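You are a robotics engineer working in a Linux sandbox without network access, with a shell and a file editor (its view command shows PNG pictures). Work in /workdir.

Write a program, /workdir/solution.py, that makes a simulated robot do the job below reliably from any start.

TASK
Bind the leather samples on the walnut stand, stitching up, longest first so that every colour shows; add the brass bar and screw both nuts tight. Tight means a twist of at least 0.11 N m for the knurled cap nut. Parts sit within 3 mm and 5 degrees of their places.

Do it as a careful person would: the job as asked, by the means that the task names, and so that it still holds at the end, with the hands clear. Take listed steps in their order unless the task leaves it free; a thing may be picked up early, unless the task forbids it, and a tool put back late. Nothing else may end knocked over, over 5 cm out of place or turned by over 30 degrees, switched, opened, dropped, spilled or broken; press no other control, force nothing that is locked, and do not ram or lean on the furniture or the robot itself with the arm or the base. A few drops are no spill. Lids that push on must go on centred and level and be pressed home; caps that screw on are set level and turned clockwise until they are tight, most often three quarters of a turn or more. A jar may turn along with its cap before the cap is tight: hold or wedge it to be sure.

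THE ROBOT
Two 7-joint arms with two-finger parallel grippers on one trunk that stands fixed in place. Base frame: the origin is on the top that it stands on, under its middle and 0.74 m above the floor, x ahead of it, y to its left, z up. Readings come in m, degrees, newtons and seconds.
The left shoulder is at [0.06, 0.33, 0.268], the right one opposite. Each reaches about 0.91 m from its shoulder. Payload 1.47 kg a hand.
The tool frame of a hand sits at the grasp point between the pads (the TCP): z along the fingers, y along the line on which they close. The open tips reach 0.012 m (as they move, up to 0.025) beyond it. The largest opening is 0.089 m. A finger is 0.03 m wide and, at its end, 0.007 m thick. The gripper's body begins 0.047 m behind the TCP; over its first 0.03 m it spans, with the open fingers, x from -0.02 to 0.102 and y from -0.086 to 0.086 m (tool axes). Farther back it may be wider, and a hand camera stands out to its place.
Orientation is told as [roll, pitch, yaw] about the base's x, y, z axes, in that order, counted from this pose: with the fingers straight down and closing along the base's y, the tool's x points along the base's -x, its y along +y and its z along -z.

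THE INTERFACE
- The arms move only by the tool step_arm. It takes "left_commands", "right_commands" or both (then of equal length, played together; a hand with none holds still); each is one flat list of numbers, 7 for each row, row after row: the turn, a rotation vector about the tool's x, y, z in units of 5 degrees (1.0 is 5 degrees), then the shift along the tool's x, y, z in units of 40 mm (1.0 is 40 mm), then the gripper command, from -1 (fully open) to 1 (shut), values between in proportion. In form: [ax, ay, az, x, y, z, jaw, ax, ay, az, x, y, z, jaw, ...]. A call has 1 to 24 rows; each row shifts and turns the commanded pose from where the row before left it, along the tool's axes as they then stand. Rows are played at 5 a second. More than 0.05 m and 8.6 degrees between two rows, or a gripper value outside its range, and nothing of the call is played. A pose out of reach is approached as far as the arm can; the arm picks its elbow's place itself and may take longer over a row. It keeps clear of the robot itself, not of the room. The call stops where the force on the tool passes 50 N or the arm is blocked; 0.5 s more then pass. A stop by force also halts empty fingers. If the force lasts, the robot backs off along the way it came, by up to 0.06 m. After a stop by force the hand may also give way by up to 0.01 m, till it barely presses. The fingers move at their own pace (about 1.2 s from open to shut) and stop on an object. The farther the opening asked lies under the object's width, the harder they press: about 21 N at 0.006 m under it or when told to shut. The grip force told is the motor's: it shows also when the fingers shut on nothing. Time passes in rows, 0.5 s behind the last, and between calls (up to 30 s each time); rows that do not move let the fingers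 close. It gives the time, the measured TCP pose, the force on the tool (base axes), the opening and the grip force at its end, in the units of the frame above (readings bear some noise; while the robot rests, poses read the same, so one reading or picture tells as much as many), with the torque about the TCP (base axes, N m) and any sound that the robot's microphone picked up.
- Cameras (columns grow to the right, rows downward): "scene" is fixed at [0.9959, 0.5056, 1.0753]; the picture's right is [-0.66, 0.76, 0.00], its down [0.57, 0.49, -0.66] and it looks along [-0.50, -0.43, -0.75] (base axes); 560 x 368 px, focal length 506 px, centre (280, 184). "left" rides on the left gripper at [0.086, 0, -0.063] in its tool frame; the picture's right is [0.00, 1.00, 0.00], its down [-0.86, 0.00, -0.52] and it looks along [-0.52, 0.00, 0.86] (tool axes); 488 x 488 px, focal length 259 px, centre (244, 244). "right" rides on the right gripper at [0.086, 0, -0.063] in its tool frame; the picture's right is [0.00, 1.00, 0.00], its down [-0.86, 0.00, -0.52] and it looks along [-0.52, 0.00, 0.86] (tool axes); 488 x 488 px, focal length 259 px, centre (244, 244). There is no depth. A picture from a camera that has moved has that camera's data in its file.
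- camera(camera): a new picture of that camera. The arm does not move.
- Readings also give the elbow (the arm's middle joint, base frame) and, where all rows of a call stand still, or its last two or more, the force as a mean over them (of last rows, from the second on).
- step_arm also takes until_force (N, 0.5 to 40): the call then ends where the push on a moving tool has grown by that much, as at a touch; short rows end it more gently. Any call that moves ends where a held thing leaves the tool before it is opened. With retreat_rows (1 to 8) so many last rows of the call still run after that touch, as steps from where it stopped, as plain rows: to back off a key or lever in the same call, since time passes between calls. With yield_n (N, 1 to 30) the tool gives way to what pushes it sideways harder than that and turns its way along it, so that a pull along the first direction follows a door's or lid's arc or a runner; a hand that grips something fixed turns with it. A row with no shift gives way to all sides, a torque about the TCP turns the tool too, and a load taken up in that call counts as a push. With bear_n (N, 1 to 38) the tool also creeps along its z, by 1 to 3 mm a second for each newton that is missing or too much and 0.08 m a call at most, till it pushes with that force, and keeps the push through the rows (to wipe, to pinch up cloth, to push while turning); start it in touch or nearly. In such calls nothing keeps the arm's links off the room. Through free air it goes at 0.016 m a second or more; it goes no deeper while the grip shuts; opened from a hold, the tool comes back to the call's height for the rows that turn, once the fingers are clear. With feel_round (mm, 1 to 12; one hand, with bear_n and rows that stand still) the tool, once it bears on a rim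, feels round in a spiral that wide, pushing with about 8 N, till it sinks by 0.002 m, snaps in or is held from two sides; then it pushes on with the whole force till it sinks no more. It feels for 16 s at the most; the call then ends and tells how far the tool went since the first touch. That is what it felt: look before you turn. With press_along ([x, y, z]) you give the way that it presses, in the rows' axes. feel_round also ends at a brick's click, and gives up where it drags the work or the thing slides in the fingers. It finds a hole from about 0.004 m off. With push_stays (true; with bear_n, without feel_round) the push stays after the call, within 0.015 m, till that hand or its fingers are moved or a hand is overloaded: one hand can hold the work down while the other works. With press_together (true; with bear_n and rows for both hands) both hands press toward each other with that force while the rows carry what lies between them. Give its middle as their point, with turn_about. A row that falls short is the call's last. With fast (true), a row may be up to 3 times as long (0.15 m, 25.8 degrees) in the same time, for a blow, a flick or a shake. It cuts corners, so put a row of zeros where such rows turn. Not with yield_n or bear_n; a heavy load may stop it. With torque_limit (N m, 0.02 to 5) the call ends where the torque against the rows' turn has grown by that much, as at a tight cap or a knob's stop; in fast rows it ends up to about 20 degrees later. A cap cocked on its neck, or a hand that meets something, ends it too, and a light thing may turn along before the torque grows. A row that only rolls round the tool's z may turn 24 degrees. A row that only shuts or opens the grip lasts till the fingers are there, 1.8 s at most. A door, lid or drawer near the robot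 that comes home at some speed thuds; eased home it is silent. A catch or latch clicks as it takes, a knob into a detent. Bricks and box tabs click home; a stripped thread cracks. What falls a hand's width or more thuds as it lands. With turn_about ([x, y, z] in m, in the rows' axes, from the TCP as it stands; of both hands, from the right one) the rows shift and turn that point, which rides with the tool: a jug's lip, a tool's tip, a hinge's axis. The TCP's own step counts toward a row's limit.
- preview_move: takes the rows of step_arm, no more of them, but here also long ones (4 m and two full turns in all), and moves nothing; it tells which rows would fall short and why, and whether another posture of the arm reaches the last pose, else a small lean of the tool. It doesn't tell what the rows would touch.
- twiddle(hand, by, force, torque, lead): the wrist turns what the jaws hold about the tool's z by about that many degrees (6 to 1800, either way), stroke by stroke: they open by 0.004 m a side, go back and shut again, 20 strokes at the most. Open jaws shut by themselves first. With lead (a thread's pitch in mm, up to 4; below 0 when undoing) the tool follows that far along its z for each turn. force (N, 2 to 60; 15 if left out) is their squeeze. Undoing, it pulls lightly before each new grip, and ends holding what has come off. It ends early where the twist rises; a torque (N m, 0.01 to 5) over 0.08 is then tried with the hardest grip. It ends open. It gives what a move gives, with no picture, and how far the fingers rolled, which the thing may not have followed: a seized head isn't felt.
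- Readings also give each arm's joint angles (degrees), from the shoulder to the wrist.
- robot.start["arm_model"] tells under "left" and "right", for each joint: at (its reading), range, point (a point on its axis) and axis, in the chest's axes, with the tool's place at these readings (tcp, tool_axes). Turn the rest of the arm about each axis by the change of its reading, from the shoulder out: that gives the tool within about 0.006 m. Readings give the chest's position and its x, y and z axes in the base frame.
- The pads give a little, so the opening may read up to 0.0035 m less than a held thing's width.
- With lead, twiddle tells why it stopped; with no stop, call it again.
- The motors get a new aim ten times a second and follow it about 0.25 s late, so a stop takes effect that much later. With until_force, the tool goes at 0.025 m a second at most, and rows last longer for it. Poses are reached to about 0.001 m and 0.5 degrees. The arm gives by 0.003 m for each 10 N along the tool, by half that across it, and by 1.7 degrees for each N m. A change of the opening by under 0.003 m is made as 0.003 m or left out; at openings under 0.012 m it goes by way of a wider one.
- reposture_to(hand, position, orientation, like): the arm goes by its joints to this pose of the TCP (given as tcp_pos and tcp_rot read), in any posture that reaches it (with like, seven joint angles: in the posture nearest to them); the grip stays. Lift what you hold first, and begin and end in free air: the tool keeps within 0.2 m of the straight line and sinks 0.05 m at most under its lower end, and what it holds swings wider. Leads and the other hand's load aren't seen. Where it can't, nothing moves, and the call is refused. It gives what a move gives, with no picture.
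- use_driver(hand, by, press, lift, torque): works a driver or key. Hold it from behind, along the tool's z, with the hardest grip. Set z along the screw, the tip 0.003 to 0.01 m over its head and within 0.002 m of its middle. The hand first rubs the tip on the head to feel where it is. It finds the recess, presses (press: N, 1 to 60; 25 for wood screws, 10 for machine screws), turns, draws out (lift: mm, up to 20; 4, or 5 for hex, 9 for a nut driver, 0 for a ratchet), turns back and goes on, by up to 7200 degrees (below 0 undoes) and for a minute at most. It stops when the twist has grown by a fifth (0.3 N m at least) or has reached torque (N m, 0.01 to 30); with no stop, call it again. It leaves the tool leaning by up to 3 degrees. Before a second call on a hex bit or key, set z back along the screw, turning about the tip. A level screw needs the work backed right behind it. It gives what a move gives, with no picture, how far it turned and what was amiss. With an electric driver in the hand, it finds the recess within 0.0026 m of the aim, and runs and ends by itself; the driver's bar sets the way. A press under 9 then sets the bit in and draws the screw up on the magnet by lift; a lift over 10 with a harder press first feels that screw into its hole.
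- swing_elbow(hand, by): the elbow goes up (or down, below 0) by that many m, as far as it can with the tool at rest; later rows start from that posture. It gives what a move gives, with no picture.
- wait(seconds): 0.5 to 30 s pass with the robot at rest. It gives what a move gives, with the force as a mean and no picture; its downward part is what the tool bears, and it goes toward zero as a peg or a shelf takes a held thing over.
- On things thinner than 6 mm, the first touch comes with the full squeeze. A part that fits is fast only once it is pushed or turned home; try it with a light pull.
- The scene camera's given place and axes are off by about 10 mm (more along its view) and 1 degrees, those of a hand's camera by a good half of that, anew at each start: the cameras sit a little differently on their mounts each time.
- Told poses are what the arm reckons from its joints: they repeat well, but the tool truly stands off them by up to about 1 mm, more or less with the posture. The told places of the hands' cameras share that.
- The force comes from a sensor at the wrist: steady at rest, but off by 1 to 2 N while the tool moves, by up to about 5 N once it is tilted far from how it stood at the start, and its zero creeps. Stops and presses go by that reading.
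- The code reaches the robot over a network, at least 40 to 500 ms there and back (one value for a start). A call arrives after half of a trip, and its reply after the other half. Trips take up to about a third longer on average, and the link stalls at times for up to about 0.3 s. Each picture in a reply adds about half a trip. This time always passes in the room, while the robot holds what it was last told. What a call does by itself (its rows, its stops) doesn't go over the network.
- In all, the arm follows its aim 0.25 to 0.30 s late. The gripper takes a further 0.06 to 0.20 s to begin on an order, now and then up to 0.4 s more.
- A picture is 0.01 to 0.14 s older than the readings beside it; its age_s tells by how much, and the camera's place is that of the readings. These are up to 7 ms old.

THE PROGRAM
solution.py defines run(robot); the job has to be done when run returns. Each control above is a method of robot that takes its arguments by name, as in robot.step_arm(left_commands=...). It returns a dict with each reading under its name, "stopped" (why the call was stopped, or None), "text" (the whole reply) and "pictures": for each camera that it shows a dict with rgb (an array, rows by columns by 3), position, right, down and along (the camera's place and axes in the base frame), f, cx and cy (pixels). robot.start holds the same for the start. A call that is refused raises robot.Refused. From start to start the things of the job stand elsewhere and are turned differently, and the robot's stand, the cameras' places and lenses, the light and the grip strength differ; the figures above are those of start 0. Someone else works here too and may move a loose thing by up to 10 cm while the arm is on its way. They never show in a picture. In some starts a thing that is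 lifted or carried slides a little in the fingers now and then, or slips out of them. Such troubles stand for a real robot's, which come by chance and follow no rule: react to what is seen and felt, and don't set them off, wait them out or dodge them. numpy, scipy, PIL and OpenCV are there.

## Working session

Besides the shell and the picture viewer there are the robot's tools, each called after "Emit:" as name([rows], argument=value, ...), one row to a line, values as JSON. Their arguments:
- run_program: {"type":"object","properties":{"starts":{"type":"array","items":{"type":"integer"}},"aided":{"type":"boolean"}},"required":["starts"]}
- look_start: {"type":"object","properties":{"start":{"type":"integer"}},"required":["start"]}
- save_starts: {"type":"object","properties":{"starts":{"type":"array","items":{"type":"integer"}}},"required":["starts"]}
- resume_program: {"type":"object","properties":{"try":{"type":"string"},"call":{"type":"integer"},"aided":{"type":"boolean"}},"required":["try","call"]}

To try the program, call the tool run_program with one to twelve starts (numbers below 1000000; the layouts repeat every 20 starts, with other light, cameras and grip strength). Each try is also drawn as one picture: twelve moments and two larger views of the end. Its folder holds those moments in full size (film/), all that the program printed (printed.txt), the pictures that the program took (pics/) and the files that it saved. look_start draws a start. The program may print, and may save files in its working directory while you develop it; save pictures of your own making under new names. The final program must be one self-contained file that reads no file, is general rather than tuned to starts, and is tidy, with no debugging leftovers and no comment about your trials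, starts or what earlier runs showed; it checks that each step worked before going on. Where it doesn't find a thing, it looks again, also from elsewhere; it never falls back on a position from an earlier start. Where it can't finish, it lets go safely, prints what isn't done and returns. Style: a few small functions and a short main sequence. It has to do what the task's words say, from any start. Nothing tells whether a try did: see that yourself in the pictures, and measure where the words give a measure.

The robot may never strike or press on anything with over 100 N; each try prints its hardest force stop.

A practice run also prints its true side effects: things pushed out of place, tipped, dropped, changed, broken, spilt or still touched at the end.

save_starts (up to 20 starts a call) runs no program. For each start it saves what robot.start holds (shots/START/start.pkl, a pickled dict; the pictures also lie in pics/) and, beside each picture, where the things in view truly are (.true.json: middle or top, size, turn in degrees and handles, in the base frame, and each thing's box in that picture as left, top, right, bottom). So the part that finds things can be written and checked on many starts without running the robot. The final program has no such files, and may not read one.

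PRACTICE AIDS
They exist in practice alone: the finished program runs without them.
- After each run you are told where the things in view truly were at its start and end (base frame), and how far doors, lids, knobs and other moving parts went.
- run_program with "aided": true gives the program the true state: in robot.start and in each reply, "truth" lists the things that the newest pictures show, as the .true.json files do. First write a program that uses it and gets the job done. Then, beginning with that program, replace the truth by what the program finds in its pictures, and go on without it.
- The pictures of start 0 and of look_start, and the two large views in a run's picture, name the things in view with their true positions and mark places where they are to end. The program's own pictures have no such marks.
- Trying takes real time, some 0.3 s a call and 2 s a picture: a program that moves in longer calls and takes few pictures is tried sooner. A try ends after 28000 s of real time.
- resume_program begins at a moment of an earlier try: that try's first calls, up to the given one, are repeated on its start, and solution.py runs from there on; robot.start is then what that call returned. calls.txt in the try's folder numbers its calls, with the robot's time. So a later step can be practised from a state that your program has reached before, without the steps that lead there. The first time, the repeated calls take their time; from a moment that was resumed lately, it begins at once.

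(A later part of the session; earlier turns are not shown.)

Emit:
run_program(starts=[112,114,117,118,101,120,107,129,119,106,130,115], aided=true)

```text
start 112: the program ran to its end; ended at 1524 s after 873 calls; force stops 0; side effects: none; picture: runs/050_start112/film.png
truly, at the start (base frame, m): walnut sample stand middle [0.314, 0.044, 0.044], turned 90.0 degrees; black leather sample middle [0.228, 0.245, 0.019], turned 90.0 degrees; red leather sample middle [0.248, -0.075, 0.019], turned 85.0 degrees; blue leather sample middle [0.23, -0.238, 0.019], turned 85.0 degrees; brown leather sample middle [0.212, 0.163, 0.019], turned 90.0 degrees; green leather sample middle [0.225, -0.156, 0.019], turned 85.0 degrees; orange leather sample middle [0.389, -0.169, 0.019], turned 85.0 degrees; grey leather sample middle [0.375, 0.163, 0.019], turned 90.0 degrees; yellow leather sample middle [0.392, -0.251, 0.019], turned 85.0 degrees; pink leather sample middle [0.409, -0.088, 0.019], turned 85.0 degrees; cream leather sample middle [0.389, 0.245, 0.019], turned 90.0 degrees; brass binding bar middle [0.25, 0.385, 0.008], turned 92.0 degrees; knurled cap nut middle [0.165, 0.028, 0.007], turned -68.0 degrees; knurled cap nut middle [0.442, 0.051, 0.007], turned 50.0 degrees; short divider middle [0.391, -0.328, 0.025], turned -180.0 degrees; short divider middle [0.391, -0.37, 0.025], turned -180.0 degrees
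truly, at the end (base frame, m): walnut sample stand middle [0.314, 0.045, 0.044], turned 90.0 degrees; black leather sample middle [0.311, 0.044, 0.022], turned 90.0 degrees; red leather sample middle [0.304, 0.044, 0.026], turned 91.0 degrees; blue leather sample middle [0.299, 0.044, 0.031], turned 90.0 degrees; brown leather sample middle [0.293, 0.044, 0.036], turned 90.0 degrees; green leather sample middle [0.288, 0.044, 0.041], turned 90.0 degrees; orange leather sample middle [0.282, 0.044, 0.046], turned 90.0 degrees; grey leather sample middle [0.277, 0.044, 0.051], turned 90.0 degrees; yellow leather sample middle [0.272, 0.045, 0.056], turned 90.0 degrees; pink leather sample middle [0.267, 0.044, 0.061], turned 90.0 degrees; cream leather sample middle [0.261, 0.044, 0.066], turned 90.0 degrees; brass binding bar middle [0.249, 0.044, 0.073], turned -91.0 degrees; knurled cap nut middle [0.248, 0.062, 0.084], turned -127.0 degrees; knurled cap nut middle [0.249, 0.026, 0.084], turned -67.0 degrees; long divider middle [0.416, -0.62, 0.025], turned 90.0 degrees; letter n type middle [0.287, 0.577, 0.02], turned 90.0 degrees
Trouble: sample 10 slipped out of the fingers.
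Trouble: sample 10 slipped out of the fingers.
The samples are bound and both nuts are tight.

start 114: the program ran to its end; ended at 1592 s after 791 calls; force stops 0; side effects: none; picture: runs/050_start114/film.png
truly, at the start (base frame, m): walnut sample stand middle [0.36, 0.049, 0.044], turned -91.0 degrees; black leather sample middle [0.228, 0.245, 0.019], turned 90.0 degrees; red leather sample middle [0.248, -0.074, 0.019], turned 88.0 degrees; blue leather sample middle [0.236, -0.238, 0.019], turned 88.0 degrees; brown leather sample middle [0.211, 0.163, 0.019], turned 90.0 degrees; green leather sample middle [0.228, -0.155, 0.019], turned 88.0 degrees; orange leather sample middle [0.392, -0.161, 0.019], turned 88.0 degrees; grey leather sample middle [0.375, 0.163, 0.019], turned 90.0 degrees; yellow leather sample middle [0.399, -0.244, 0.019], turned 88.0 degrees; pink leather sample middle [0.409, -0.08, 0.019], turned 88.0 degrees; cream leather sample middle [0.388, 0.245, 0.019], turned 90.0 degrees; brass binding bar middle [0.22, 0.38, 0.008], turned 33.0 degrees; knurled cap nut middle [0.47, 0.245, 0.007], turned -143.0 degrees; knurled cap nut middle [0.017, 0.256, 0.007], turned 98.0 degrees; short divider middle [0.391, -0.328, 0.025], turned -180.0 degrees; sample board middle [0.296, 0.245, 0.008], turned 90.0 degrees
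truly, at the end (base frame, m): walnut sample stand middle [0.36, 0.05, 0.044], turned -91.0 degrees; black leather sample middle [0.364, 0.049, 0.022], turned -91.0 degrees; red leather sample middle [0.368, 0.049, 0.026], turned -91.0 degrees; blue leather sample middle [0.375, 0.049, 0.031], turned -91.0 degrees; brown leather sample middle [0.38, 0.049, 0.036], turned -91.0 degrees; green leather sample middle [0.385, 0.049, 0.041], turned -91.0 degrees; orange leather sample middle [0.39, 0.05, 0.046], turned -91.0 degrees; grey leather sample middle [0.397, 0.049, 0.051], turned -91.0 degrees; yellow leather sample middle [0.401, 0.049, 0.056], turned -91.0 degrees; pink leather sample middle [0.407, 0.049, 0.061], turned -91.0 degrees; cream leather sample middle [0.412, 0.049, 0.066], turned -91.0 degrees; brass binding bar middle [0.424, 0.049, 0.073], turned 89.0 degrees; knurled cap nut middle [0.425, 0.067, 0.084], turned 35.0 degrees; knurled cap nut middle [0.425, 0.031, 0.084], turned 35.0 degrees; long divider middle [0.416, -0.62, 0.025], turned 90.0 degrees; letter n type middle [0.287, 0.577, 0.02], turned 90.0 degrees
The samples are bound and both nuts are tight.

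start 117: the program ran to its end; ended at 1395 s after 782 calls; force stops 0; side effects: none; picture: runs/050_start117/film.png
truly, at the start (base frame, m): walnut sample stand middle [0.272, 0.057, 0.044], turned -93.0 degrees; black leather sample middle [0.231, 0.244, 0.019], turned 89.0 degrees; red leather sample middle [0.233, -0.066, 0.019], turned 87.0 degrees; blue leather sample middle [0.22, -0.229, 0.019], turned 87.0 degrees; brown leather sample middle [0.213, 0.162, 0.019], turned 89.0 degrees; green leather sample middle [0.213, -0.147, 0.019], turned 87.0 degrees; orange leather sample middle [0.377, -0.155, 0.019], turned 87.0 degrees; grey leather sample middle [0.377, 0.16, 0.019], turned 89.0 degrees; yellow leather sample middle [0.382, -0.237, 0.019], turned 87.0 degrees; pink leather sample middle [0.394, -0.073, 0.019], turned 87.0 degrees; cream leather sample middle [0.391, 0.242, 0.019], turned 89.0 degrees; brass binding bar middle [0.371, 0.375, 0.009], turned -151.0 degrees; knurled cap nut middle [0.215, 0.317, 0.015], turned -1.0 degrees; knurled cap nut middle [0.408, 0.009, 0.007], turned 6.0 degrees; short divider middle [0.391, -0.328, 0.025], turned -180.0 degrees; red dauber middle [0.281, -0.33, 0.058], turned 90.0 degrees
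truly, at the end (base frame, m): walnut sample stand middle [0.272, 0.058, 0.044], turned -93.0 degrees; black leather sample middle [0.275, 0.058, 0.022], turned -93.0 degrees; red leather sample middle [0.281, 0.058, 0.026], turned -93.0 degrees; blue leather sample middle [0.286, 0.057, 0.031], turned -93.0 degrees; brown leather sample middle [0.291, 0.057, 0.036], turned -93.0 degrees; green leather sample middle [0.297, 0.057, 0.041], turned -93.0 degrees; orange leather sample middle [0.303, 0.056, 0.046], turned -92.0 degrees; grey leather sample middle [0.308, 0.056, 0.051], turned -92.0 degrees; yellow leather sample middle [0.314, 0.057, 0.056], turned -93.0 degrees; pink leather sample middle [0.319, 0.055, 0.061], turned -93.0 degrees; cream leather sample middle [0.324, 0.055, 0.066], turned -93.0 degrees; brass binding bar middle [0.336, 0.055, 0.073], turned 87.0 degrees; knurled cap nut middle [0.336, 0.037, 0.084], turned -30.0 degrees; knurled cap nut middle [0.338, 0.073, 0.084], turned -128.0 degrees; long divider middle [0.416, -0.62, 0.025], turned 90.0 degrees; long divider stand middle [0.416, -0.62, 0.009], turned 90.0 degrees
Trouble: the second nut slipped out of the fingers.
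The samples are bound and both nuts are tight.

start 118: the program ran to its end; ended at 807 s after 552 calls; force stops 0; side effects: none; picture: runs/050_start118/film.png
truly, at the start (base frame, m): walnut sample stand middle [0.244, 0.05, 0.044], turned 94.0 degrees; black leather sample middle [0.231, 0.25, 0.019], turned 89.0 degrees; red leather sample middle [0.245, -0.063, 0.019], turned 90.0 degrees; blue leather sample middle [0.24, -0.227, 0.019], turned 90.0 degrees; brown leather sample middle [0.212, 0.168, 0.019], turned 89.0 degrees; green leather sample middle [0.229, -0.145, 0.019], turned 90.0 degrees; orange leather sample middle [0.393, -0.145, 0.019], turned 90.0 degrees; grey leather sample middle [0.376, 0.165, 0.019], turned 89.0 degrees; yellow leather sample middle [0.402, -0.227, 0.019], turned 90.0 degrees; pink leather sample middle [0.407, -0.063, 0.019], turned 90.0 degrees; cream leather sample middle [0.391, 0.246, 0.019], turned 89.0 degrees; brass binding bar middle [0.263, 0.352, 0.012], turned -160.0 degrees; knurled cap nut middle [0.164, 0.316, 0.015], turned -135.0 degrees; knurled cap nut middle [0.1, 0.239, 0.007], turned -146.0 degrees; short divider middle [0.391, -0.328, 0.025], turned -180.0 degrees; short divider middle [0.391, -0.37, 0.025], turned -180.0 degrees
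truly, at the end (base frame, m): walnut sample stand middle [0.243, 0.05, 0.044], turned 94.0 degrees; black leather sample middle [0.241, 0.05, 0.021], turned 94.0 degrees; red leather sample middle [0.235, 0.049, 0.026], turned 95.0 degrees; blue leather sample middle [0.229, 0.048, 0.031], turned 95.0 degrees; brown leather sample middle [0.224, 0.048, 0.036], turned 95.0 degrees; green leather sample middle [0.218, 0.047, 0.041], turned 95.0 degrees; orange leather sample middle [0.213, 0.047, 0.046], turned 94.0 degrees; grey leather sample middle [0.207, 0.046, 0.051], turned 95.0 degrees; yellow leather sample middle [0.202, 0.047, 0.056], turned 94.0 degrees; pink leather sample middle [0.197, 0.045, 0.061], turned 94.0 degrees; cream leather sample middle [0.191, 0.046, 0.066], turned 95.0 degrees; brass binding bar middle [0.263, 0.352, 0.012], turned -160.0 degrees; knurled cap nut middle [0.164, 0.316, 0.015], turned -135.0 degrees; knurled cap nut middle [0.1, 0.239, 0.007], turned -146.0 degrees; sample board middle [0.299, 0.248, 0.008], turned 89.0 degrees; letter a type middle [0.287, 0.523, 0.02], turned 90.0 degrees
Trouble: the left elbow is too near the wall.
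Trouble: the left elbow is too near the wall.
Trouble: the left elbow is too near the wall.
Trouble: the left elbow is too near the wall.
Trouble: the left elbow is too near the wall.
Trouble: the left elbow is too near the wall.
Trouble: the left elbow is too near the wall.
Trouble: the left elbow is too near the wall.
Trouble: the left elbow is too near the wall.
Trouble: the left elbow is too near the wall.
Not done: the bar, the first nut, the second nut

start 101: the program ran to its end; ended at 1460 s after 744 calls; force stops 0; side effects: none; picture: runs/050_start101/film.png
truly, at the start (base frame, m): walnut sample stand middle [0.311, 0.062, 0.044], turned 91.0 degrees; black leather sample middle [0.228, 0.245, 0.019], turned 90.0 degrees; red leather sample middle [0.237, -0.068, 0.019], turned 93.0 degrees; blue leather sample middle [0.24, -0.233, 0.019], turned 93.0 degrees; brown leather sample middle [0.211, 0.163, 0.019], turned 90.0 degrees; green leather sample middle [0.225, -0.151, 0.019], turned 93.0 degrees; orange leather sample middle [0.389, -0.143, 0.019], turned 93.0 degrees; grey leather sample middle [0.375, 0.163, 0.019], turned 90.0 degrees; yellow leather sample middle [0.402, -0.224, 0.019], turned 93.0 degrees; pink leather sample middle [0.398, -0.06, 0.019], turned 93.0 degrees; cream leather sample middle [0.388, 0.245, 0.019], turned 90.0 degrees; brass binding bar middle [0.295, 0.328, 0.012], turned -155.0 degrees; knurled cap nut middle [0.115, 0.224, 0.007], turned 176.0 degrees; knurled cap nut middle [0.162, 0.309, 0.015], turned -49.0 degrees; short divider middle [0.391, -0.328, 0.025], turned -180.0 degrees; red dauber middle [0.281, -0.33, 0.058], turned 90.0 degrees
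truly, at the end (base frame, m): walnut sample stand middle [0.309, 0.06, 0.044], turned 92.0 degrees; black leather sample middle [0.306, 0.059, 0.022], turned 93.0 degrees; red leather sample middle [0.301, 0.059, 0.026], turned 93.0 degrees; blue leather sample middle [0.296, 0.059, 0.031], turned 92.0 degrees; brown leather sample middle [0.29, 0.059, 0.036], turned 92.0 degrees; green leather sample middle [0.284, 0.058, 0.041], turned 93.0 degrees; orange leather sample middle [0.279, 0.059, 0.046], turned 92.0 degrees; grey leather sample middle [0.274, 0.058, 0.051], turned 92.0 degrees; yellow leather sample middle [0.268, 0.058, 0.056], turned 92.0 degrees; pink leather sample middle [0.262, 0.058, 0.061], turned 92.0 degrees; cream leather sample middle [0.257, 0.058, 0.066], turned 92.0 degrees; brass binding bar middle [0.245, 0.057, 0.073], turned -88.0 degrees; knurled cap nut middle [0.244, 0.075, 0.084], turned 0.0 degrees; knurled cap nut middle [0.245, 0.039, 0.084], turned 75.0 degrees; long divider middle [0.416, -0.62, 0.025], turned 90.0 degrees; long divider stand middle [0.416, -0.62, 0.009], turned 90.0 degrees
The samples are bound and both nuts are tight.

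start 120: the program ran to its end; ended at 1936 s after 1122 calls; force stops 0; side effects: none; picture: runs/050_start120/film.png
truly, at the start (base frame, m): walnut sample stand middle [0.293, 0.058, 0.044], turned 94.0 degrees; black leather sample middle [0.254, 0.242, 0.019], turned 91.0 degrees; red leather sample middle [0.253, -0.066, 0.019], turned 86.0 degrees; blue leather sample middle [0.235, -0.229, 0.019], turned 86.0 degrees; brown leather sample middle [0.238, 0.16, 0.019], turned 91.0 degrees; green leather sample middle [0.23, -0.146, 0.019], turned 86.0 degrees; orange leather sample middle [0.394, -0.159, 0.019], turned 86.0 degrees; grey leather sample middle [0.401, 0.162, 0.019], turned 91.0 degrees; yellow leather sample middle [0.397, -0.241, 0.019], turned 86.0 degrees; pink leather sample middle [0.414, -0.078, 0.019], turned 86.0 degrees; cream leather sample middle [0.414, 0.244, 0.019], turned 91.0 degrees; brass binding bar middle [0.095, 0.075, 0.004], turned 69.0 degrees; knurled cap nut middle [0.445, 0.375, 0.009], turned 2.0 degrees; knurled cap nut middle [0.389, 0.367, 0.009], turned 173.0 degrees; short divider middle [0.391, -0.328, 0.025], turned -180.0 degrees; short divider middle [0.391, -0.37, 0.025], turned -180.0 degrees
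truly, at the end (base frame, m): walnut sample stand middle [0.292, 0.059, 0.044], turned 93.0 degrees; black leather sample middle [0.289, 0.06, 0.022], turned 92.0 degrees; red leather sample middle [0.283, 0.059, 0.026], turned 93.0 degrees; blue leather sample middle [0.278, 0.059, 0.031], turned 93.0 degrees; brown leather sample middle [0.272, 0.058, 0.036], turned 93.0 degrees; green leather sample middle [0.267, 0.058, 0.041], turned 93.0 degrees; orange leather sample middle [0.261, 0.058, 0.046], turned 93.0 degrees; grey leather sample middle [0.256, 0.058, 0.051], turned 92.0 degrees; yellow leather sample middle [0.25, 0.057, 0.056], turned 93.0 degrees; pink leather sample middle [0.246, 0.058, 0.061], turned 94.0 degrees; cream leather sample middle [0.24, 0.056, 0.066], turned 92.0 degrees; brass binding bar middle [0.228, 0.056, 0.073], turned 91.0 degrees; knurled cap nut middle [0.228, 0.038, 0.084], turned -43.0 degrees; knurled cap nut middle [0.226, 0.074, 0.084], turned 14.0 degrees; long divider middle [0.416, -0.62, 0.025], turned 90.0 degrees; letter n type middle [0.287, 0.577, 0.02], turned 90.0 degrees
Trouble: the bar is not where it was.
Trouble: the left elbow is too near the wall.
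Trouble: the left elbow is too near the wall.
Trouble: something is in the way of the fingers at the bar.
The samples are bound and both nuts are tight.

start 107: the program ran to its end; ended at 1787 s after 1154 calls; force stops 0; side effects: none; picture: runs/050_start107/film.png
truly, at the start (base frame, m): walnut sample stand middle [0.232, 0.069, 0.044], turned 90.0 degrees; black leather sample middle [0.228, 0.245, 0.019], turned 90.0 degrees; red leather sample middle [0.182, -0.034, 0.019], turned 91.0 degrees; blue leather sample middle [0.18, -0.198, 0.019], turned 91.0 degrees; brown leather sample middle [0.212, 0.163, 0.019], turned 90.0 degrees; green leather sample middle [0.167, -0.117, 0.019], turned 91.0 degrees; orange leather sample middle [0.332, -0.113, 0.019], turned 91.0 degrees; grey leather sample middle [0.375, 0.163, 0.019], turned 90.0 degrees; yellow leather sample middle [0.343, -0.195, 0.019], turned 91.0 degrees; pink leather sample middle [0.343, -0.031, 0.019], turned 91.0 degrees; cream leather sample middle [0.388, 0.245, 0.019], turned 90.0 degrees; brass binding bar middle [0.072, 0.149, 0.004], turned -122.0 degrees; knurled cap nut middle [0.269, 0.296, 0.015], turned 75.0 degrees; knurled cap nut middle [0.183, 0.37, 0.011], turned 99.0 degrees; short divider middle [0.391, -0.328, 0.025], turned -180.0 degrees; red dauber middle [0.281, -0.33, 0.058], turned 90.0 degrees
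truly, at the end (base frame, m): walnut sample stand middle [0.232, 0.068, 0.044], turned 90.0 degrees; black leather sample middle [0.229, 0.068, 0.022], turned 91.0 degrees; red leather sample middle [0.223, 0.068, 0.026], turned 91.0 degrees; blue leather sample middle [0.217, 0.068, 0.031], turned 91.0 degrees; brown leather sample middle [0.213, 0.068, 0.036], turned 91.0 degrees; green leather sample middle [0.206, 0.068, 0.041], turned 91.0 degrees; orange leather sample middle [0.201, 0.068, 0.046], turned 91.0 degrees; grey leather sample middle [0.196, 0.068, 0.051], turned 90.0 degrees; yellow leather sample middle [0.19, 0.069, 0.056], turned 91.0 degrees; pink leather sample middle [0.184, 0.069, 0.061], turned 91.0 degrees; cream leather sample middle [0.18, 0.069, 0.066], turned 91.0 degrees; brass binding bar middle [0.168, 0.068, 0.073], turned -90.0 degrees; knurled cap nut middle [0.167, 0.05, 0.084], turned 74.0 degrees; knurled cap nut middle [0.176, 0.37, 0.01], turned 109.0 degrees; sample board middle [0.296, 0.245, 0.008], turned 90.0 degrees; letter w type middle [0.233, 0.523, 0.02], turned 90.0 degrees
Trouble: the second nut slipped out of the fingers.
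Trouble: the second nut is out of reach.
Trouble: the second nut is out of reach.
Trouble: the second nut is out of reach.
Trouble: the second nut is out of reach.
Trouble: the second nut is out of reach.
Trouble: the left elbow is too near the wall.
Trouble: the left elbow is too near the wall.
Trouble: the left elbow is too near the wall.
Trouble: the left elbow is too near the wall.
Not done: the second nut

start 129: the program ran to its end; ended at 847 s after 553 calls; force stops 0; side effects: pressed on wally+ with the arm or base; picture: runs/050_start129/film.png
truly, at the start (base frame, m): walnut sample stand middle [0.312, 0.046, 0.044], turned 91.0 degrees; black leather sample middle [0.228, 0.245, 0.019], turned 90.0 degrees; red leather sample middle [0.177, -0.076, 0.019], turned 92.0 degrees; blue leather sample middle [0.178, -0.24, 0.019], turned 92.0 degrees; brown leather sample middle [0.211, 0.163, 0.019], turned 90.0 degrees; green leather sample middle [0.164, -0.158, 0.019], turned 92.0 degrees; orange leather sample middle [0.328, -0.152, 0.019], turned 92.0 degrees; grey leather sample middle [0.375, 0.163, 0.019], turned 90.0 degrees; yellow leather sample middle [0.34, -0.234, 0.019], turned 92.0 degrees; pink leather sample middle [0.339, -0.07, 0.019], turned 92.0 degrees; cream leather sample middle [0.388, 0.245, 0.019], turned 90.0 degrees; brass binding bar middle [0.174, 0.363, 0.011], turned 168.0 degrees; knurled cap nut middle [0.47, 0.244, 0.007], turned -68.0 degrees; knurled cap nut middle [0.48, 0.2, 0.007], turned -19.0 degrees; short divider middle [0.391, -0.328, 0.025], turned -180.0 degrees; red dauber middle [0.281, -0.33, 0.058], turned 90.0 degrees
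truly, at the end (base frame, m): walnut sample stand middle [0.312, 0.046, 0.044], turned 91.0 degrees; black leather sample middle [0.309, 0.046, 0.021], turned 91.0 degrees; red leather sample middle [0.303, 0.046, 0.026], turned 91.0 degrees; blue leather sample middle [0.298, 0.046, 0.031], turned 91.0 degrees; brown leather sample middle [0.292, 0.046, 0.036], turned 91.0 degrees; green leather sample middle [0.287, 0.046, 0.041], turned 91.0 degrees; orange leather sample middle [0.281, 0.045, 0.046], turned 91.0 degrees; grey leather sample middle [0.277, 0.045, 0.051], turned 91.0 degrees; yellow leather sample middle [0.271, 0.045, 0.056], turned 92.0 degrees; pink leather sample middle [0.265, 0.045, 0.061], turned 91.0 degrees; cream leather sample middle [0.26, 0.045, 0.066], turned 91.0 degrees; brass binding bar middle [0.249, 0.33, 0.012], turned 174.0 degrees; knurled cap nut middle [0.478, 0.242, 0.007], turned -55.0 degrees; knurled cap nut middle [0.48, 0.2, 0.007], turned -19.0 degrees; sample board middle [0.315, 0.222, 0.008], turned 90.0 degrees; letter a type middle [0.287, 0.523, 0.02], turned 90.0 degrees
Trouble: the left elbow is too near the wall.
Trouble: the left elbow is too near the wall.
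Trouble: the left elbow is too near the wall.
Trouble: the left elbow is too near the wall.
Trouble: the left elbow is too near the wall.
Trouble: the left elbow is too near the wall.
Trouble: the left elbow is too near the wall.
Trouble: the left elbow is too near the wall.
Trouble: the left elbow is too near the wall.
Trouble: the left elbow is too near the wall.
Not done: the bar, the first nut, the second nut

start 119: the program ran to its end; ended at 1614 s after 873 calls; force stops 0; side effects: none; picture: runs/050_start119/film.png
truly, at the start (base frame, m): walnut sample stand middle [0.305, 0.055, 0.044], turned 86.0 degrees; black leather sample middle [0.228, 0.245, 0.019], turned 90.0 degrees; red leather sample middle [0.219, -0.072, 0.019], turned 95.0 degrees; blue leather sample middle [0.229, -0.236, 0.019], turned 95.0 degrees; brown leather sample middle [0.211, 0.163, 0.019], turned 90.0 degrees; green leather sample middle [0.21, -0.155, 0.019], turned 95.0 degrees; orange leather sample middle [0.374, -0.14, 0.019], turned 95.0 degrees; grey leather sample middle [0.375, 0.163, 0.019], turned 90.0 degrees; yellow leather sample middle [0.39, -0.221, 0.019], turned 95.0 degrees; pink leather sample middle [0.38, -0.058, 0.019], turned 95.0 degrees; cream leather sample middle [0.388, 0.245, 0.019], turned 90.0 degrees; brass binding bar middle [0.456, 0.331, 0.011], turned -179.0 degrees; knurled cap nut middle [0.054, 0.087, 0.007], turned -67.0 degrees; knurled cap nut middle [0.461, 0.253, 0.011], turned -104.0 degrees; short divider middle [0.391, -0.328, 0.025], turned -180.0 degrees; short divider middle [0.391, -0.37, 0.025], turned -180.0 degrees
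truly, at the end (base frame, m): walnut sample stand middle [0.304, 0.055, 0.044], turned 86.0 degrees; black leather sample middle [0.3, 0.056, 0.022], turned 87.0 degrees; red leather sample middle [0.296, 0.057, 0.026], turned 86.0 degrees; blue leather sample middle [0.29, 0.057, 0.031], turned 87.0 degrees; brown leather sample middle [0.284, 0.057, 0.036], turned 87.0 degrees; green leather sample middle [0.279, 0.057, 0.041], turned 87.0 degrees; orange leather sample middle [0.274, 0.058, 0.046], turned 87.0 degrees; grey leather sample middle [0.268, 0.059, 0.051], turned 87.0 degrees; yellow leather sample middle [0.262, 0.058, 0.056], turned 87.0 degrees; pink leather sample middle [0.257, 0.058, 0.061], turned 86.0 degrees; cream leather sample middle [0.252, 0.058, 0.066], turned 86.0 degrees; brass binding bar middle [0.239, 0.059, 0.073], turned 86.0 degrees; knurled cap nut middle [0.24, 0.078, 0.084], turned -103.0 degrees; knurled cap nut middle [0.238, 0.042, 0.084], turned -80.0 degrees; long divider middle [0.416, -0.62, 0.025], turned 90.0 degrees; long divider stand middle [0.416, -0.62, 0.009], turned 90.0 degrees
Trouble: sample 8 slipped out of the fingers.
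The samples are bound and both nuts are tight.

start 106: the program ran to its end; ended at 1381 s after 907 calls; force stops 0; side effects: none; picture: runs/050_start106/film.png
truly, at the start (base frame, m): walnut sample stand middle [0.23, 0.065, 0.044], turned 90.0 degrees; black leather sample middle [0.228, 0.245, 0.019], turned 90.0 degrees; red leather sample middle [0.242, -0.072, 0.019], turned 90.0 degrees; blue leather sample middle [0.237, -0.236, 0.019], turned 90.0 degrees; brown leather sample middle [0.211, 0.163, 0.019], turned 90.0 degrees; green leather sample middle [0.226, -0.154, 0.019], turned 90.0 degrees; orange leather sample middle [0.39, -0.154, 0.019], turned 90.0 degrees; grey leather sample middle [0.375, 0.163, 0.019], turned 90.0 degrees; yellow leather sample middle [0.399, -0.236, 0.019], turned 90.0 degrees; pink leather sample middle [0.404, -0.072, 0.019], turned 90.0 degrees; cream leather sample middle [0.388, 0.245, 0.019], turned 90.0 degrees; brass binding bar middle [0.467, 0.295, 0.004], turned 93.0 degrees; knurled cap nut middle [0.292, 0.371, 0.009], turned -5.0 degrees; knurled cap nut middle [0.249, 0.303, 0.015], turned 179.0 degrees; short divider middle [0.391, -0.328, 0.025], turned -180.0 degrees; short divider middle [0.391, -0.37, 0.025], turned -180.0 degrees
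truly, at the end (base frame, m): walnut sample stand middle [0.228, 0.066, 0.044], turned 89.0 degrees; black leather sample middle [0.225, 0.066, 0.022], turned 89.0 degrees; red leather sample middle [0.22, 0.066, 0.026], turned 89.0 degrees; blue leather sample middle [0.214, 0.066, 0.031], turned 89.0 degrees; brown leather sample middle [0.208, 0.066, 0.036], turned 89.0 degrees; green leather sample middle [0.203, 0.066, 0.041], turned 89.0 degrees; orange leather sample middle [0.197, 0.067, 0.046], turned 89.0 degrees; grey leather sample middle [0.193, 0.067, 0.051], turned 89.0 degrees; yellow leather sample middle [0.187, 0.067, 0.056], turned 89.0 degrees; pink leather sample middle [0.182, 0.068, 0.061], turned 89.0 degrees; cream leather sample middle [0.176, 0.068, 0.066], turned 89.0 degrees; brass binding bar middle [0.164, 0.068, 0.073], turned -91.0 degrees; knurled cap nut middle [0.163, 0.05, 0.084], turned -176.0 degrees; knurled cap nut middle [0.164, 0.086, 0.084], turned 56.0 degrees; long divider middle [0.416, -0.62, 0.025], turned 90.0 degrees; long divider stand middle [0.416, -0.62, 0.009], turned 90.0 degrees
The samples are bound and both nuts are tight.

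start 130: the program ran to its end; ended at 1285 s after 787 calls; force stops 0; side effects: none; picture: runs/050_start130/film.png
truly, at the start (base frame, m): walnut sample stand middle [0.302, 0.06, 0.044], turned 89.0 degrees; black leather sample middle [0.252, 0.242, 0.019], turned 91.0 degrees; red leather sample middle [0.217, -0.08, 0.019], turned 90.0 degrees; blue leather sample middle [0.211, -0.244, 0.019], turned 90.0 degrees; brown leather sample middle [0.237, 0.16, 0.019], turned 91.0 degrees; green leather sample middle [0.2, -0.162, 0.019], turned 90.0 degrees; orange leather sample middle [0.365, -0.162, 0.019], turned 90.0 degrees; grey leather sample middle [0.401, 0.163, 0.019], turned 91.0 degrees; yellow leather sample middle [0.374, -0.244, 0.019], turned 90.0 degrees; pink leather sample middle [0.379, -0.081, 0.019], turned 90.0 degrees; cream leather sample middle [0.413, 0.245, 0.019], turned 91.0 degrees; brass binding bar middle [0.176, 0.319, 0.012], turned 152.0 degrees; knurled cap nut middle [0.092, 0.057, 0.007], turned -71.0 degrees; knurled cap nut middle [0.436, 0.375, 0.009], turned 179.0 degrees; short divider middle [0.391, -0.328, 0.025], turned -180.0 degrees; short divider middle [0.391, -0.37, 0.025], turned -180.0 degrees
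truly, at the end (base frame, m): walnut sample stand middle [0.301, 0.061, 0.044], turned 88.0 degrees; black leather sample middle [0.298, 0.06, 0.022], turned 88.0 degrees; red leather sample middle [0.292, 0.061, 0.026], turned 88.0 degrees; blue leather sample middle [0.287, 0.061, 0.031], turned 88.0 degrees; brown leather sample middle [0.281, 0.061, 0.036], turned 88.0 degrees; green leather sample middle [0.276, 0.062, 0.041], turned 88.0 degrees; orange leather sample middle [0.27, 0.061, 0.046], turned 88.0 degrees; grey leather sample middle [0.265, 0.062, 0.051], turned 88.0 degrees; yellow leather sample middle [0.259, 0.062, 0.056], turned 88.0 degrees; pink leather sample middle [0.254, 0.062, 0.061], turned 88.0 degrees; cream leather sample middle [0.249, 0.062, 0.066], turned 88.0 degrees; brass binding bar middle [0.236, 0.062, 0.073], turned -92.0 degrees; knurled cap nut middle [0.237, 0.081, 0.084], turned -76.0 degrees; knurled cap nut middle [0.235, 0.045, 0.084], turned 58.0 degrees; long divider middle [0.416, -0.62, 0.025], turned 90.0 degrees; letter n type middle [0.287, 0.577, 0.02], turned 90.0 degrees
The samples are bound and both nuts are tight.

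start 115: the program ran to its end; ended at 1418 s after 777 calls; force stops 0; side effects: none; picture: runs/050_start115/film.png
truly, at the start (base frame, m): walnut sample stand middle [0.263, 0.053, 0.044], turned 92.0 degrees; black leather sample middle [0.23, 0.24, 0.019], turned 93.0 degrees; red leather sample middle [0.15, -0.062, 0.019], turned 93.0 degrees; blue leather sample middle [0.153, -0.226, 0.019], turned 93.0 degrees; brown leather sample middle [0.217, 0.157, 0.019], turned 93.0 degrees; green leather sample middle [0.138, -0.145, 0.019], turned 93.0 degrees; orange leather sample middle [0.302, -0.136, 0.019], turned 93.0 degrees; grey leather sample middle [0.381, 0.165, 0.019], turned 93.0 degrees; yellow leather sample middle [0.316, -0.218, 0.019], turned 93.0 degrees; pink leather sample middle [0.312, -0.054, 0.019], turned 93.0 degrees; cream leather sample middle [0.39, 0.248, 0.019], turned 93.0 degrees; brass binding bar middle [0.458, 0.215, 0.011], turned -115.0 degrees; knurled cap nut middle [0.382, 0.317, 0.015], turned -114.0 degrees; knurled cap nut middle [0.446, 0.332, 0.015], turned 10.0 degrees; short divider middle [0.391, -0.328, 0.025], turned -180.0 degrees; sample board middle [0.298, 0.243, 0.008], turned 93.0 degrees
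truly, at the end (base frame, m): walnut sample stand middle [0.262, 0.053, 0.044], turned 91.0 degrees; black leather sample middle [0.258, 0.053, 0.022], turned 91.0 degrees; red leather sample middle [0.254, 0.053, 0.026], turned 91.0 degrees; blue leather sample middle [0.248, 0.053, 0.031], turned 91.0 degrees; brown leather sample middle [0.243, 0.053, 0.036], turned 91.0 degrees; green leather sample middle [0.237, 0.052, 0.041], turned 91.0 degrees; orange leather sample middle [0.232, 0.052, 0.046], turned 91.0 degrees; grey leather sample middle [0.226, 0.052, 0.051], turned 91.0 degrees; yellow leather sample middle [0.221, 0.053, 0.056], turned 91.0 degrees; pink leather sample middle [0.215, 0.052, 0.061], turned 91.0 degrees; cream leather sample middle [0.21, 0.052, 0.066], turned 91.0 degrees; brass binding bar middle [0.197, 0.051, 0.073], turned 91.0 degrees; knurled cap nut middle [0.197, 0.07, 0.084], turned 82.0 degrees; knurled cap nut middle [0.198, 0.034, 0.084], turned -50.0 degrees; long divider middle [0.416, -0.62, 0.025], turned 90.0 degrees; long divider stand middle [0.416, -0.62, 0.009], turned 90.0 degrees
Trouble: sample 1 slipped out of the fingers.
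The samples are bound and both nuts are tight.
```

```bash
cd /workdir; for r in 118 129 107 120; do echo == $r; n=$(grep -n "too near" runs/050_start$r/trace.txt | head -1 | cut -d: -f1); sed -n "$((n-14)),$((n+6))p" runs/050_start$r/trace.txt | grep -v "refit\|track" | cut -c1-190; done
```

```text
== 118
[ 650.5 #435 cpu   73]     use swing_elbow {'by': 0.1} -> None None [276.5 338.6 62.4 | 179.7 -0.1 72.2] 88.9
[ 652.7 #437 cpu   73]     use swing_elbow {'by': 0.1} -> None None [277.0 337.7 62.1 | -179.9 0.1 78.8] 88.9
[ 654.8 #439 cpu   73]     use swing_elbow {'by': 0.1} -> None None [276.8 335.9 61.9 | -179.9 0.1 85.5] 88.9
[ 657.0 #441 cpu   73]     use swing_elbow {'by': 0.1} -> None None [276.9 334.8 62.9 | -179.9 0.1 92.8] 88.9
[ 659.1 #443 cpu   73]     use swing_elbow {'by': 0.1} -> None None [276.1 332.9 62.7 | 179.8 0.1 99.2] 88.9
[ 661.3 #445 cpu   73]     use swing_elbow {'by': 0.1} -> None None [276.4 331.8 62.5 | -179.8 0.0 106.6] 88.9
[ 663.6 #447 cpu   73]     use swing_elbow {'by': 0.1} -> None None [276.5 331.6 62.5 | 179.9 -0.2 112.8] 88.9
[ 666.0 #450 cpu   73]     picture 47 left [276.5 329.0 62.2 | 179.9 -0.2 120.0]
[ 666.0 #450 cpu   73]   look_round -> [2]
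[ 666.0 #450 cpu   73]   fit_bar -> best ([262.9 352.1 15.4 | -0.0 -0.0 109.8], 0.787)
[ 666.0 #450 cpu   73]   locate -> None the bar @[262.9 352.1 16.0 | -0.0 -0.0 109.8]
[ 666.0 #450 cpu   74] park .
[ 669.0 #451 cpu   74]     use swing_elbow {'by': 0.1} -> None None [276.3 329.0 62.2 | 179.9 -0.2 120.1] 88.9
[ 671.2 #453 cpu   74]     use swing_elbow {'by': 0.1} -> None None [276.5 329.0 69.9 | -179.9 0.3 120.1] 88.9
[ 671.2 #453 cpu   74] >>> Trouble: the left elbow is too near the wall.
[ 671.2 #453 cpu   74] let_go .
[ 674.7 #456 cpu   74] park .
[ 675.8 #457 cpu   74]     use swing_elbow {'by': 0.1} -> None None [275.8 329.0 90.1 | -179.9 0.3 120.1] 88.9
[ 675.8 #457 cpu   74] >>> Trouble: the left elbow is too near the wall.
[ 675.8 #457 cpu   74] let_go .
[ 679.4 #460 cpu   74] park .
== 129
[ 687.8 #439 cpu  117]   survey -> None
[ 687.8 #439 cpu  117] look_round . [0.249 0.33  0.014] 0.054
[ 687.8 #440 cpu  119]   choose 184 -> left 1.60 [305.9 373.0 37.4 | 180.0 -20.0 -90.0]
[ 707.4 #446 cpu  119]     picture 57 left [306.3 372.9 37.8 | -179.8 -20.0 -90.0]
[ 707.4 #447 cpu  119]   choose 62 -> left 1.32 [262.1 307.8 62.4 | 180.0 0.0 120.0]
[ 715.5 #450 cpu  119]     use swing_elbow {'by': 0.1} -> None None [282.7 326.8 57.0 | 175.9 5.2 49.9] 88.7
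[ 717.5 #452 cpu  119]     use swing_elbow {'by': 0.1} -> None None [282.6 325.9 57.2 | 176.4 4.7 56.6] 88.7
[ 719.4 #454 cpu  119]     use swing_elbow {'by': 0.1} -> None None [280.2 324.0 57.2 | 177.7 4.8 64.1] 88.7
[ 721.4 #456 cpu  119]     use swing_elbow {'by': 0.1} -> None None [278.8 321.8 57.7 | 178.7 4.7 71.0] 88.7
[ 723.5 #458 cpu  119]     use swing_elbow {'by': 0.1} -> None None [277.9 319.4 58.1 | 179.0 3.9 78.1] 88.7
[ 725.4 #460 cpu  119]     use swing_elbow {'by': 0.1} -> None None [276.6 317.2 59.0 | 179.5 3.2 84.9] 88.7
[ 727.6 #462 cpu  119]     use swing_elbow {'by': 0.1} -> None None [274.5 316.3 60.4 | -179.6 2.8 91.9] 88.7
[ 729.5 #464 cpu  119]     use swing_elbow {'by': 0.1} -> None None [273.6 314.4 60.4 | -179.8 1.7 98.8] 88.7
[ 731.5 #466 cpu  119]     use swing_elbow {'by': 0.1} -> None None [272.4 312.3 61.7 | -179.8 1.7 106.1] 88.7
[ 731.5 #466 cpu  119] >>> Trouble: the left elbow is too near the wall.
[ 731.5 #466 cpu  119] let_go .
[ 734.6 #469 cpu  119] park .
[ 735.6 #470 cpu  119]     use swing_elbow {'by': 0.1} -> None None [271.2 311.9 81.9 | -179.6 1.3 106.1] 88.7
[ 735.6 #470 cpu  119] >>> Trouble: the left elbow is too near the wall.
[ 735.6 #470 cpu  119] let_go .
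[ 738.8 #473 cpu  119] park .
== 107
[1752.9 #1129 cpu  299]   locate -> None the second nut @[176.0 365.1 6.2 | 0.0 45.0 90.0]
[1752.9 #1129 cpu  299]   choose 0 -> left NONE
[1752.9 #1130 cpu  303]     preview row 16: the arm would meet the robot's body; short by 0.021 m and 0.0 degrees; no clear posture reaches the la [168.2 356.5 63.3 | 180.0 -60.0 90.0]
[1752.9 #1130 cpu  303]   choose 29 -> left NONE
[1752.9 #1130 cpu  303] drag . the second nut @[176.0 365.1 6.2 | 0.0 45.0 90.0]
[1752.9 #1131 cpu  306]     preview row 16: the arm would meet the robot's body; short by 0.004 m and 0.0 degrees; no clear posture reaches the la [179.4 373.2 75.8 | 180.0 -40.0 -89.7]
[1752.9 #1132 cpu  307]     preview row 16: the arm would meet the robot's body; short by 0.003 m and 0.0 degrees; no clear posture reaches the la [179.5 373.1 75.8 | 180.0 -40.0 -90.0]
[1752.9 #1133 cpu  307]     preview row 16: the arm would meet the robot's body; short by 0.004 m and 0.0 degrees; no clear posture reaches the la [179.4 373.2 75.8 | 180.0 -40.0 -89.7]
[1752.9 #1134 cpu  307]     preview row 18: the arm would meet the robot's body; short by 0.02 m and 0.0 degrees; no clear posture reaches the las [180.7 370.2 75.8 | 180.0 -40.0 -105.0]
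[1752.9 #1134 cpu  310]   choose 49 -> left NONE
[1752.9 #1134 cpu  310] >>> Trouble: the second nut is out of reach.
[1752.9 #1134 cpu  310] let_go .
[1769.1 #1137 cpu  310] park .
[1770.3 #1138 cpu  311]     use swing_elbow {'by': 0.1} -> None None [204.2 351.2 94.1 | 180.0 -19.9 149.9] 88.8
[1770.3 #1138 cpu  311] >>> Trouble: the left elbow is too near the wall.
[1770.3 #1138 cpu  311] let_go .
[1773.4 #1141 cpu  311] park .
[1774.4 #1142 cpu  311]     use swing_elbow {'by': 0.1} -> None None [204.2 350.9 114.1 | 179.9 -19.9 150.0] 88.8
[1774.4 #1142 cpu  311] >>> Trouble: the left elbow is too near the wall.
[1774.4 #1142 cpu  311] let_go .
[1777.5 #1145 cpu  311] park .
== 120
[ 663.0 #442 cpu   75]     spot box [289.2 62.1 65.0 | 0.0 -0.0 94.4][26.33  6.42  9.  ]
[ 663.0 #442 cpu   75]     spot box [42.6 98.1 6.0 | 0.0 -0.0 65.0][26.84 11.63  9.  ]
[ 663.0 #442 cpu   75]   survey -> None
[ 663.0 #442 cpu   75] bind . the bar
[ 663.0 #442 cpu   75] look_round . [0.043 0.098 0.006] 0.054
[ 663.0 #443 cpu   76]   choose 64 -> left 1.60 [108.0 125.8 29.4 | 180.0 -20.0 150.0]
[ 671.1 #446 cpu   76]     use swing_elbow {'by': 0.1} -> None None [118.4 102.5 63.1 | -179.6 -20.0 153.1] 88.6
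[ 675.3 #451 cpu   76]     picture 58 left [107.8 125.8 29.8 | 179.9 -20.0 150.1]
[ 675.3 #452 cpu   76]   choose 24 -> left 2.20 [129.3 90.0 73.6 | 180.0 -20.0 -120.0]
[ 680.8 #455 cpu   76]     use swing_elbow {'by': 0.1} -> None None [117.5 109.3 52.9 | 179.4 -14.3 -168.2] 88.6
[ 684.3 #458 cpu   76]     use swing_elbow {'by': 0.1} -> None None [124.1 98.5 67.1 | -178.6 -15.8 -141.3] 88.6
[ 686.5 #460 cpu   76]     use swing_elbow {'by': 0.1} -> None None [126.4 94.6 70.3 | -179.0 -17.4 -133.6] 88.6
[ 688.6 #462 cpu   76]     use swing_elbow {'by': 0.1} -> None None [127.4 93.2 82.3 | -179.3 -18.7 -127.0] 88.6
[ 691.0 #464 cpu   76]     use swing_elbow {'by': 0.1} -> None None [129.1 90.1 82.8 | -179.8 -19.7 -120.4] 88.6
[ 691.0 #464 cpu   76] >>> Trouble: the left elbow is too near the wall.
[ 691.0 #464 cpu   76] let_go .
[ 694.4 #467 cpu   76] park .
[ 695.7 #468 cpu   76]     use swing_elbow {'by': 0.1} -> None None [129.3 89.8 103.0 | -179.8 -19.7 -120.3] 88.6
[ 695.7 #468 cpu   76] >>> Trouble: the left elbow is too near the wall.
[ 695.7 #468 cpu   76] let_go .
[ 699.1 #471 cpu   76] park .
```

```bash
cd /workdir && diff src_v8/d_arm.py src/d_arm.py; diff src_v8/h_bench.py src/h_bench.py
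```

```text
4c4
< JOINTS_LOW, JOINTS_HIGH = np.array([(-160, -100, -160, 35, -160, 18), (160, 100, 160, 172, 160, 160)])
---
> JOINTS_LOW, JOINTS_HIGH = np.array([(-160, -100, -160, 35, -160, 18), (160, 100, 160, 179, 160, 160)])
14c14
<     """The nearest point before an arm's foot at which the hand has room to turn."""
---
>     """The point, drawn round to the front of a near foot, at which the hand has room to turn."""
16c16,17
<     return tool[:3, 3] + max(0, 0.21 - np.linalg.norm(away)) * unit(unit(away) + (1, 0, 0))
---
>     share = min(1, np.linalg.norm(away) / 0.21)
>     return tool[:3, 3] - away + carry(turn(z=(share ** 2 - 1) * np.degrees(np.arctan2(away[1], away[0]))), away / share)
41c42
<         self.home = shift(*self.shoulder) @ turn(z=40 * self.sense) @ shift(0.4, 0, 0.05) @ turn(z=40 * self.sense) @ DOWN
---
>         self.home = self.poised(40 * self.sense, 40 * self.sense)
45a47,50
>     def poised(self, bearing, roll):
>         """A pose high over the table in which the elbow stands over the shoulder."""
>         return shift(*self.shoulder) @ turn(z=bearing) @ shift(0.4, 0, 0.05) @ turn(z=roll) @ DOWN
> 
93c98
<             for _ in range(2):
---
>             for _ in range(3):
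105c110
<             lengths = short - 0.003, WALL - points[3, 0], 0.33 - points[3, 2], 0.09 - pole, 0.175 - other
---
>             lengths = short - 0.005, WALL - points[3, 0], 0.33 - points[3, 2], 0.09 - pole, 0.175 - other
172c177
<         self.move(shift(*max(0, NEAR_FOOT - np.linalg.norm(away)) * unit(away)) @ shift(z=0.02) @ self.aim, step=0.02)
---
>         self.move(shift(*np.clip(NEAR_FOOT - np.linalg.norm(away), 0, 0.02) * unit(away)) @ shift(z=0.02) @ self.aim, step=0.02)
188,192c193,197
<     def reposture(self):
<         """Goes home by the joints, which brings back the plain elbow-up posture."""
<         angles = Rotation.from_matrix((self.home @ DOWN)[:3, :3]).as_euler("xyz", degrees=True)
<         like = [-self.sense * self.bearing(self.home), -15, 0, 120, 0, 75, self.winding(self.home) - 180]
<         self.use("reposture_to", position=self.home[:3, 3].tolist(), orientation=angles.tolist(), like=like)
---
>     def reposture(self, tool):
>         """Goes to the pose by the joints, which brings back the plain elbow-up posture."""
>         angles = Rotation.from_matrix((tool @ DOWN)[:3, :3]).as_euler("xyz", degrees=True)
>         like = [-self.sense * self.bearing(tool), -15, 0, 120, 0, 75, self.winding(tool) - 180]
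>         self.use("reposture_to", position=tool[:3, 3].tolist(), orientation=angles.tolist(), like=like)
3c3
< TABLE = Box(HERE, (-0.04, 0.52), (-0.29, 0.41), (-0.02, 0))
---
> TABLE = Box(HERE, (-0.07, 0.52), (-0.29, 0.475), (-0.02, 0))
12c12
< OUT_OF_BOUNDS = ROBOT + [Box(HERE, (-1, 1), (-1, 1), (-1, 0)), Box(HERE, (-1, -0.045), (-1, 1), (0, 0.15)),
---
> OUT_OF_BOUNDS = ROBOT + [Box(HERE, (-1, 1), (-1, 1), (-1, 0)), Box(HERE, (-1, -0.09), (-1, 1), (0, 0.15)),
14c14,15
< MARGINS = [Box(HERE, (-1, 1), (-1, -0.31), (0, 0.13)), Box(HERE, (-1, 1), (0.45, 1), (0, 0.06))]
---
> MARGINS = [Box(HERE, (-1, 1), (-1, -0.31), (0, 0.13)), Box(HERE, (-1, 1), (0.45, 1), (0, 0.06)),
>            Box(HERE, (-1, -0.045), (-1, 1), (0, 0.15))]
16c17,18
<           ((0.36, 0.04, 25), (0.33, 0.14, 50), (0.36, 0.2, 25), (0.48, 0.2, 25), (0.47, -0.08, 25), (0.34, -0.14, 25), (0.28, -0.13, 28))]
---
>           ((0.36, 0.04, 25), (0.33, 0.14, 50), (0.36, 0.2, 25), (0.43, 0.34, 25),
>            (0.48, 0.2, 25), (0.47, -0.08, 25), (0.34, -0.14, 25), (0.28, -0.13, 28))]
47,48c49,50
<         self.bar = Bar()
<         self.parts = self.samples + [self.bar, Nut(-1), Nut(1)]
---
>         self.bar, self.nuts = Bar(), [Nut(-1), Nut(1)]
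>         self.parts = [*self.samples, self.bar, *self.nuts]
108c110
<         self.arm.reposture()
---
>         self.arm.reposture(self.arm.home)
115,116c117,118
<     def choose(self, plans, opening):
<         """The cheapest of the plans (cost, poses, anything) that an arm can follow; that arm goes to work."""
---
>     def choose(self, plans, opening, narrowly=False):
>         """The cheapest of the plans (cost, poses, anything) that an arm can follow, with leeway or narrowly; that arm goes to work."""
128c130
<                     if arm.can_follow([tool for route in routes for tool in route + leeway(route[-1])]):
---
>                     if arm.can_follow([tool for route in routes for tool in route + ([] if narrowly else leeway(route[-1]))]):
217c219
<         for part in self.parts[len(self.samples):]:
---
>         for part in [self.bar, *self.nuts]:
```

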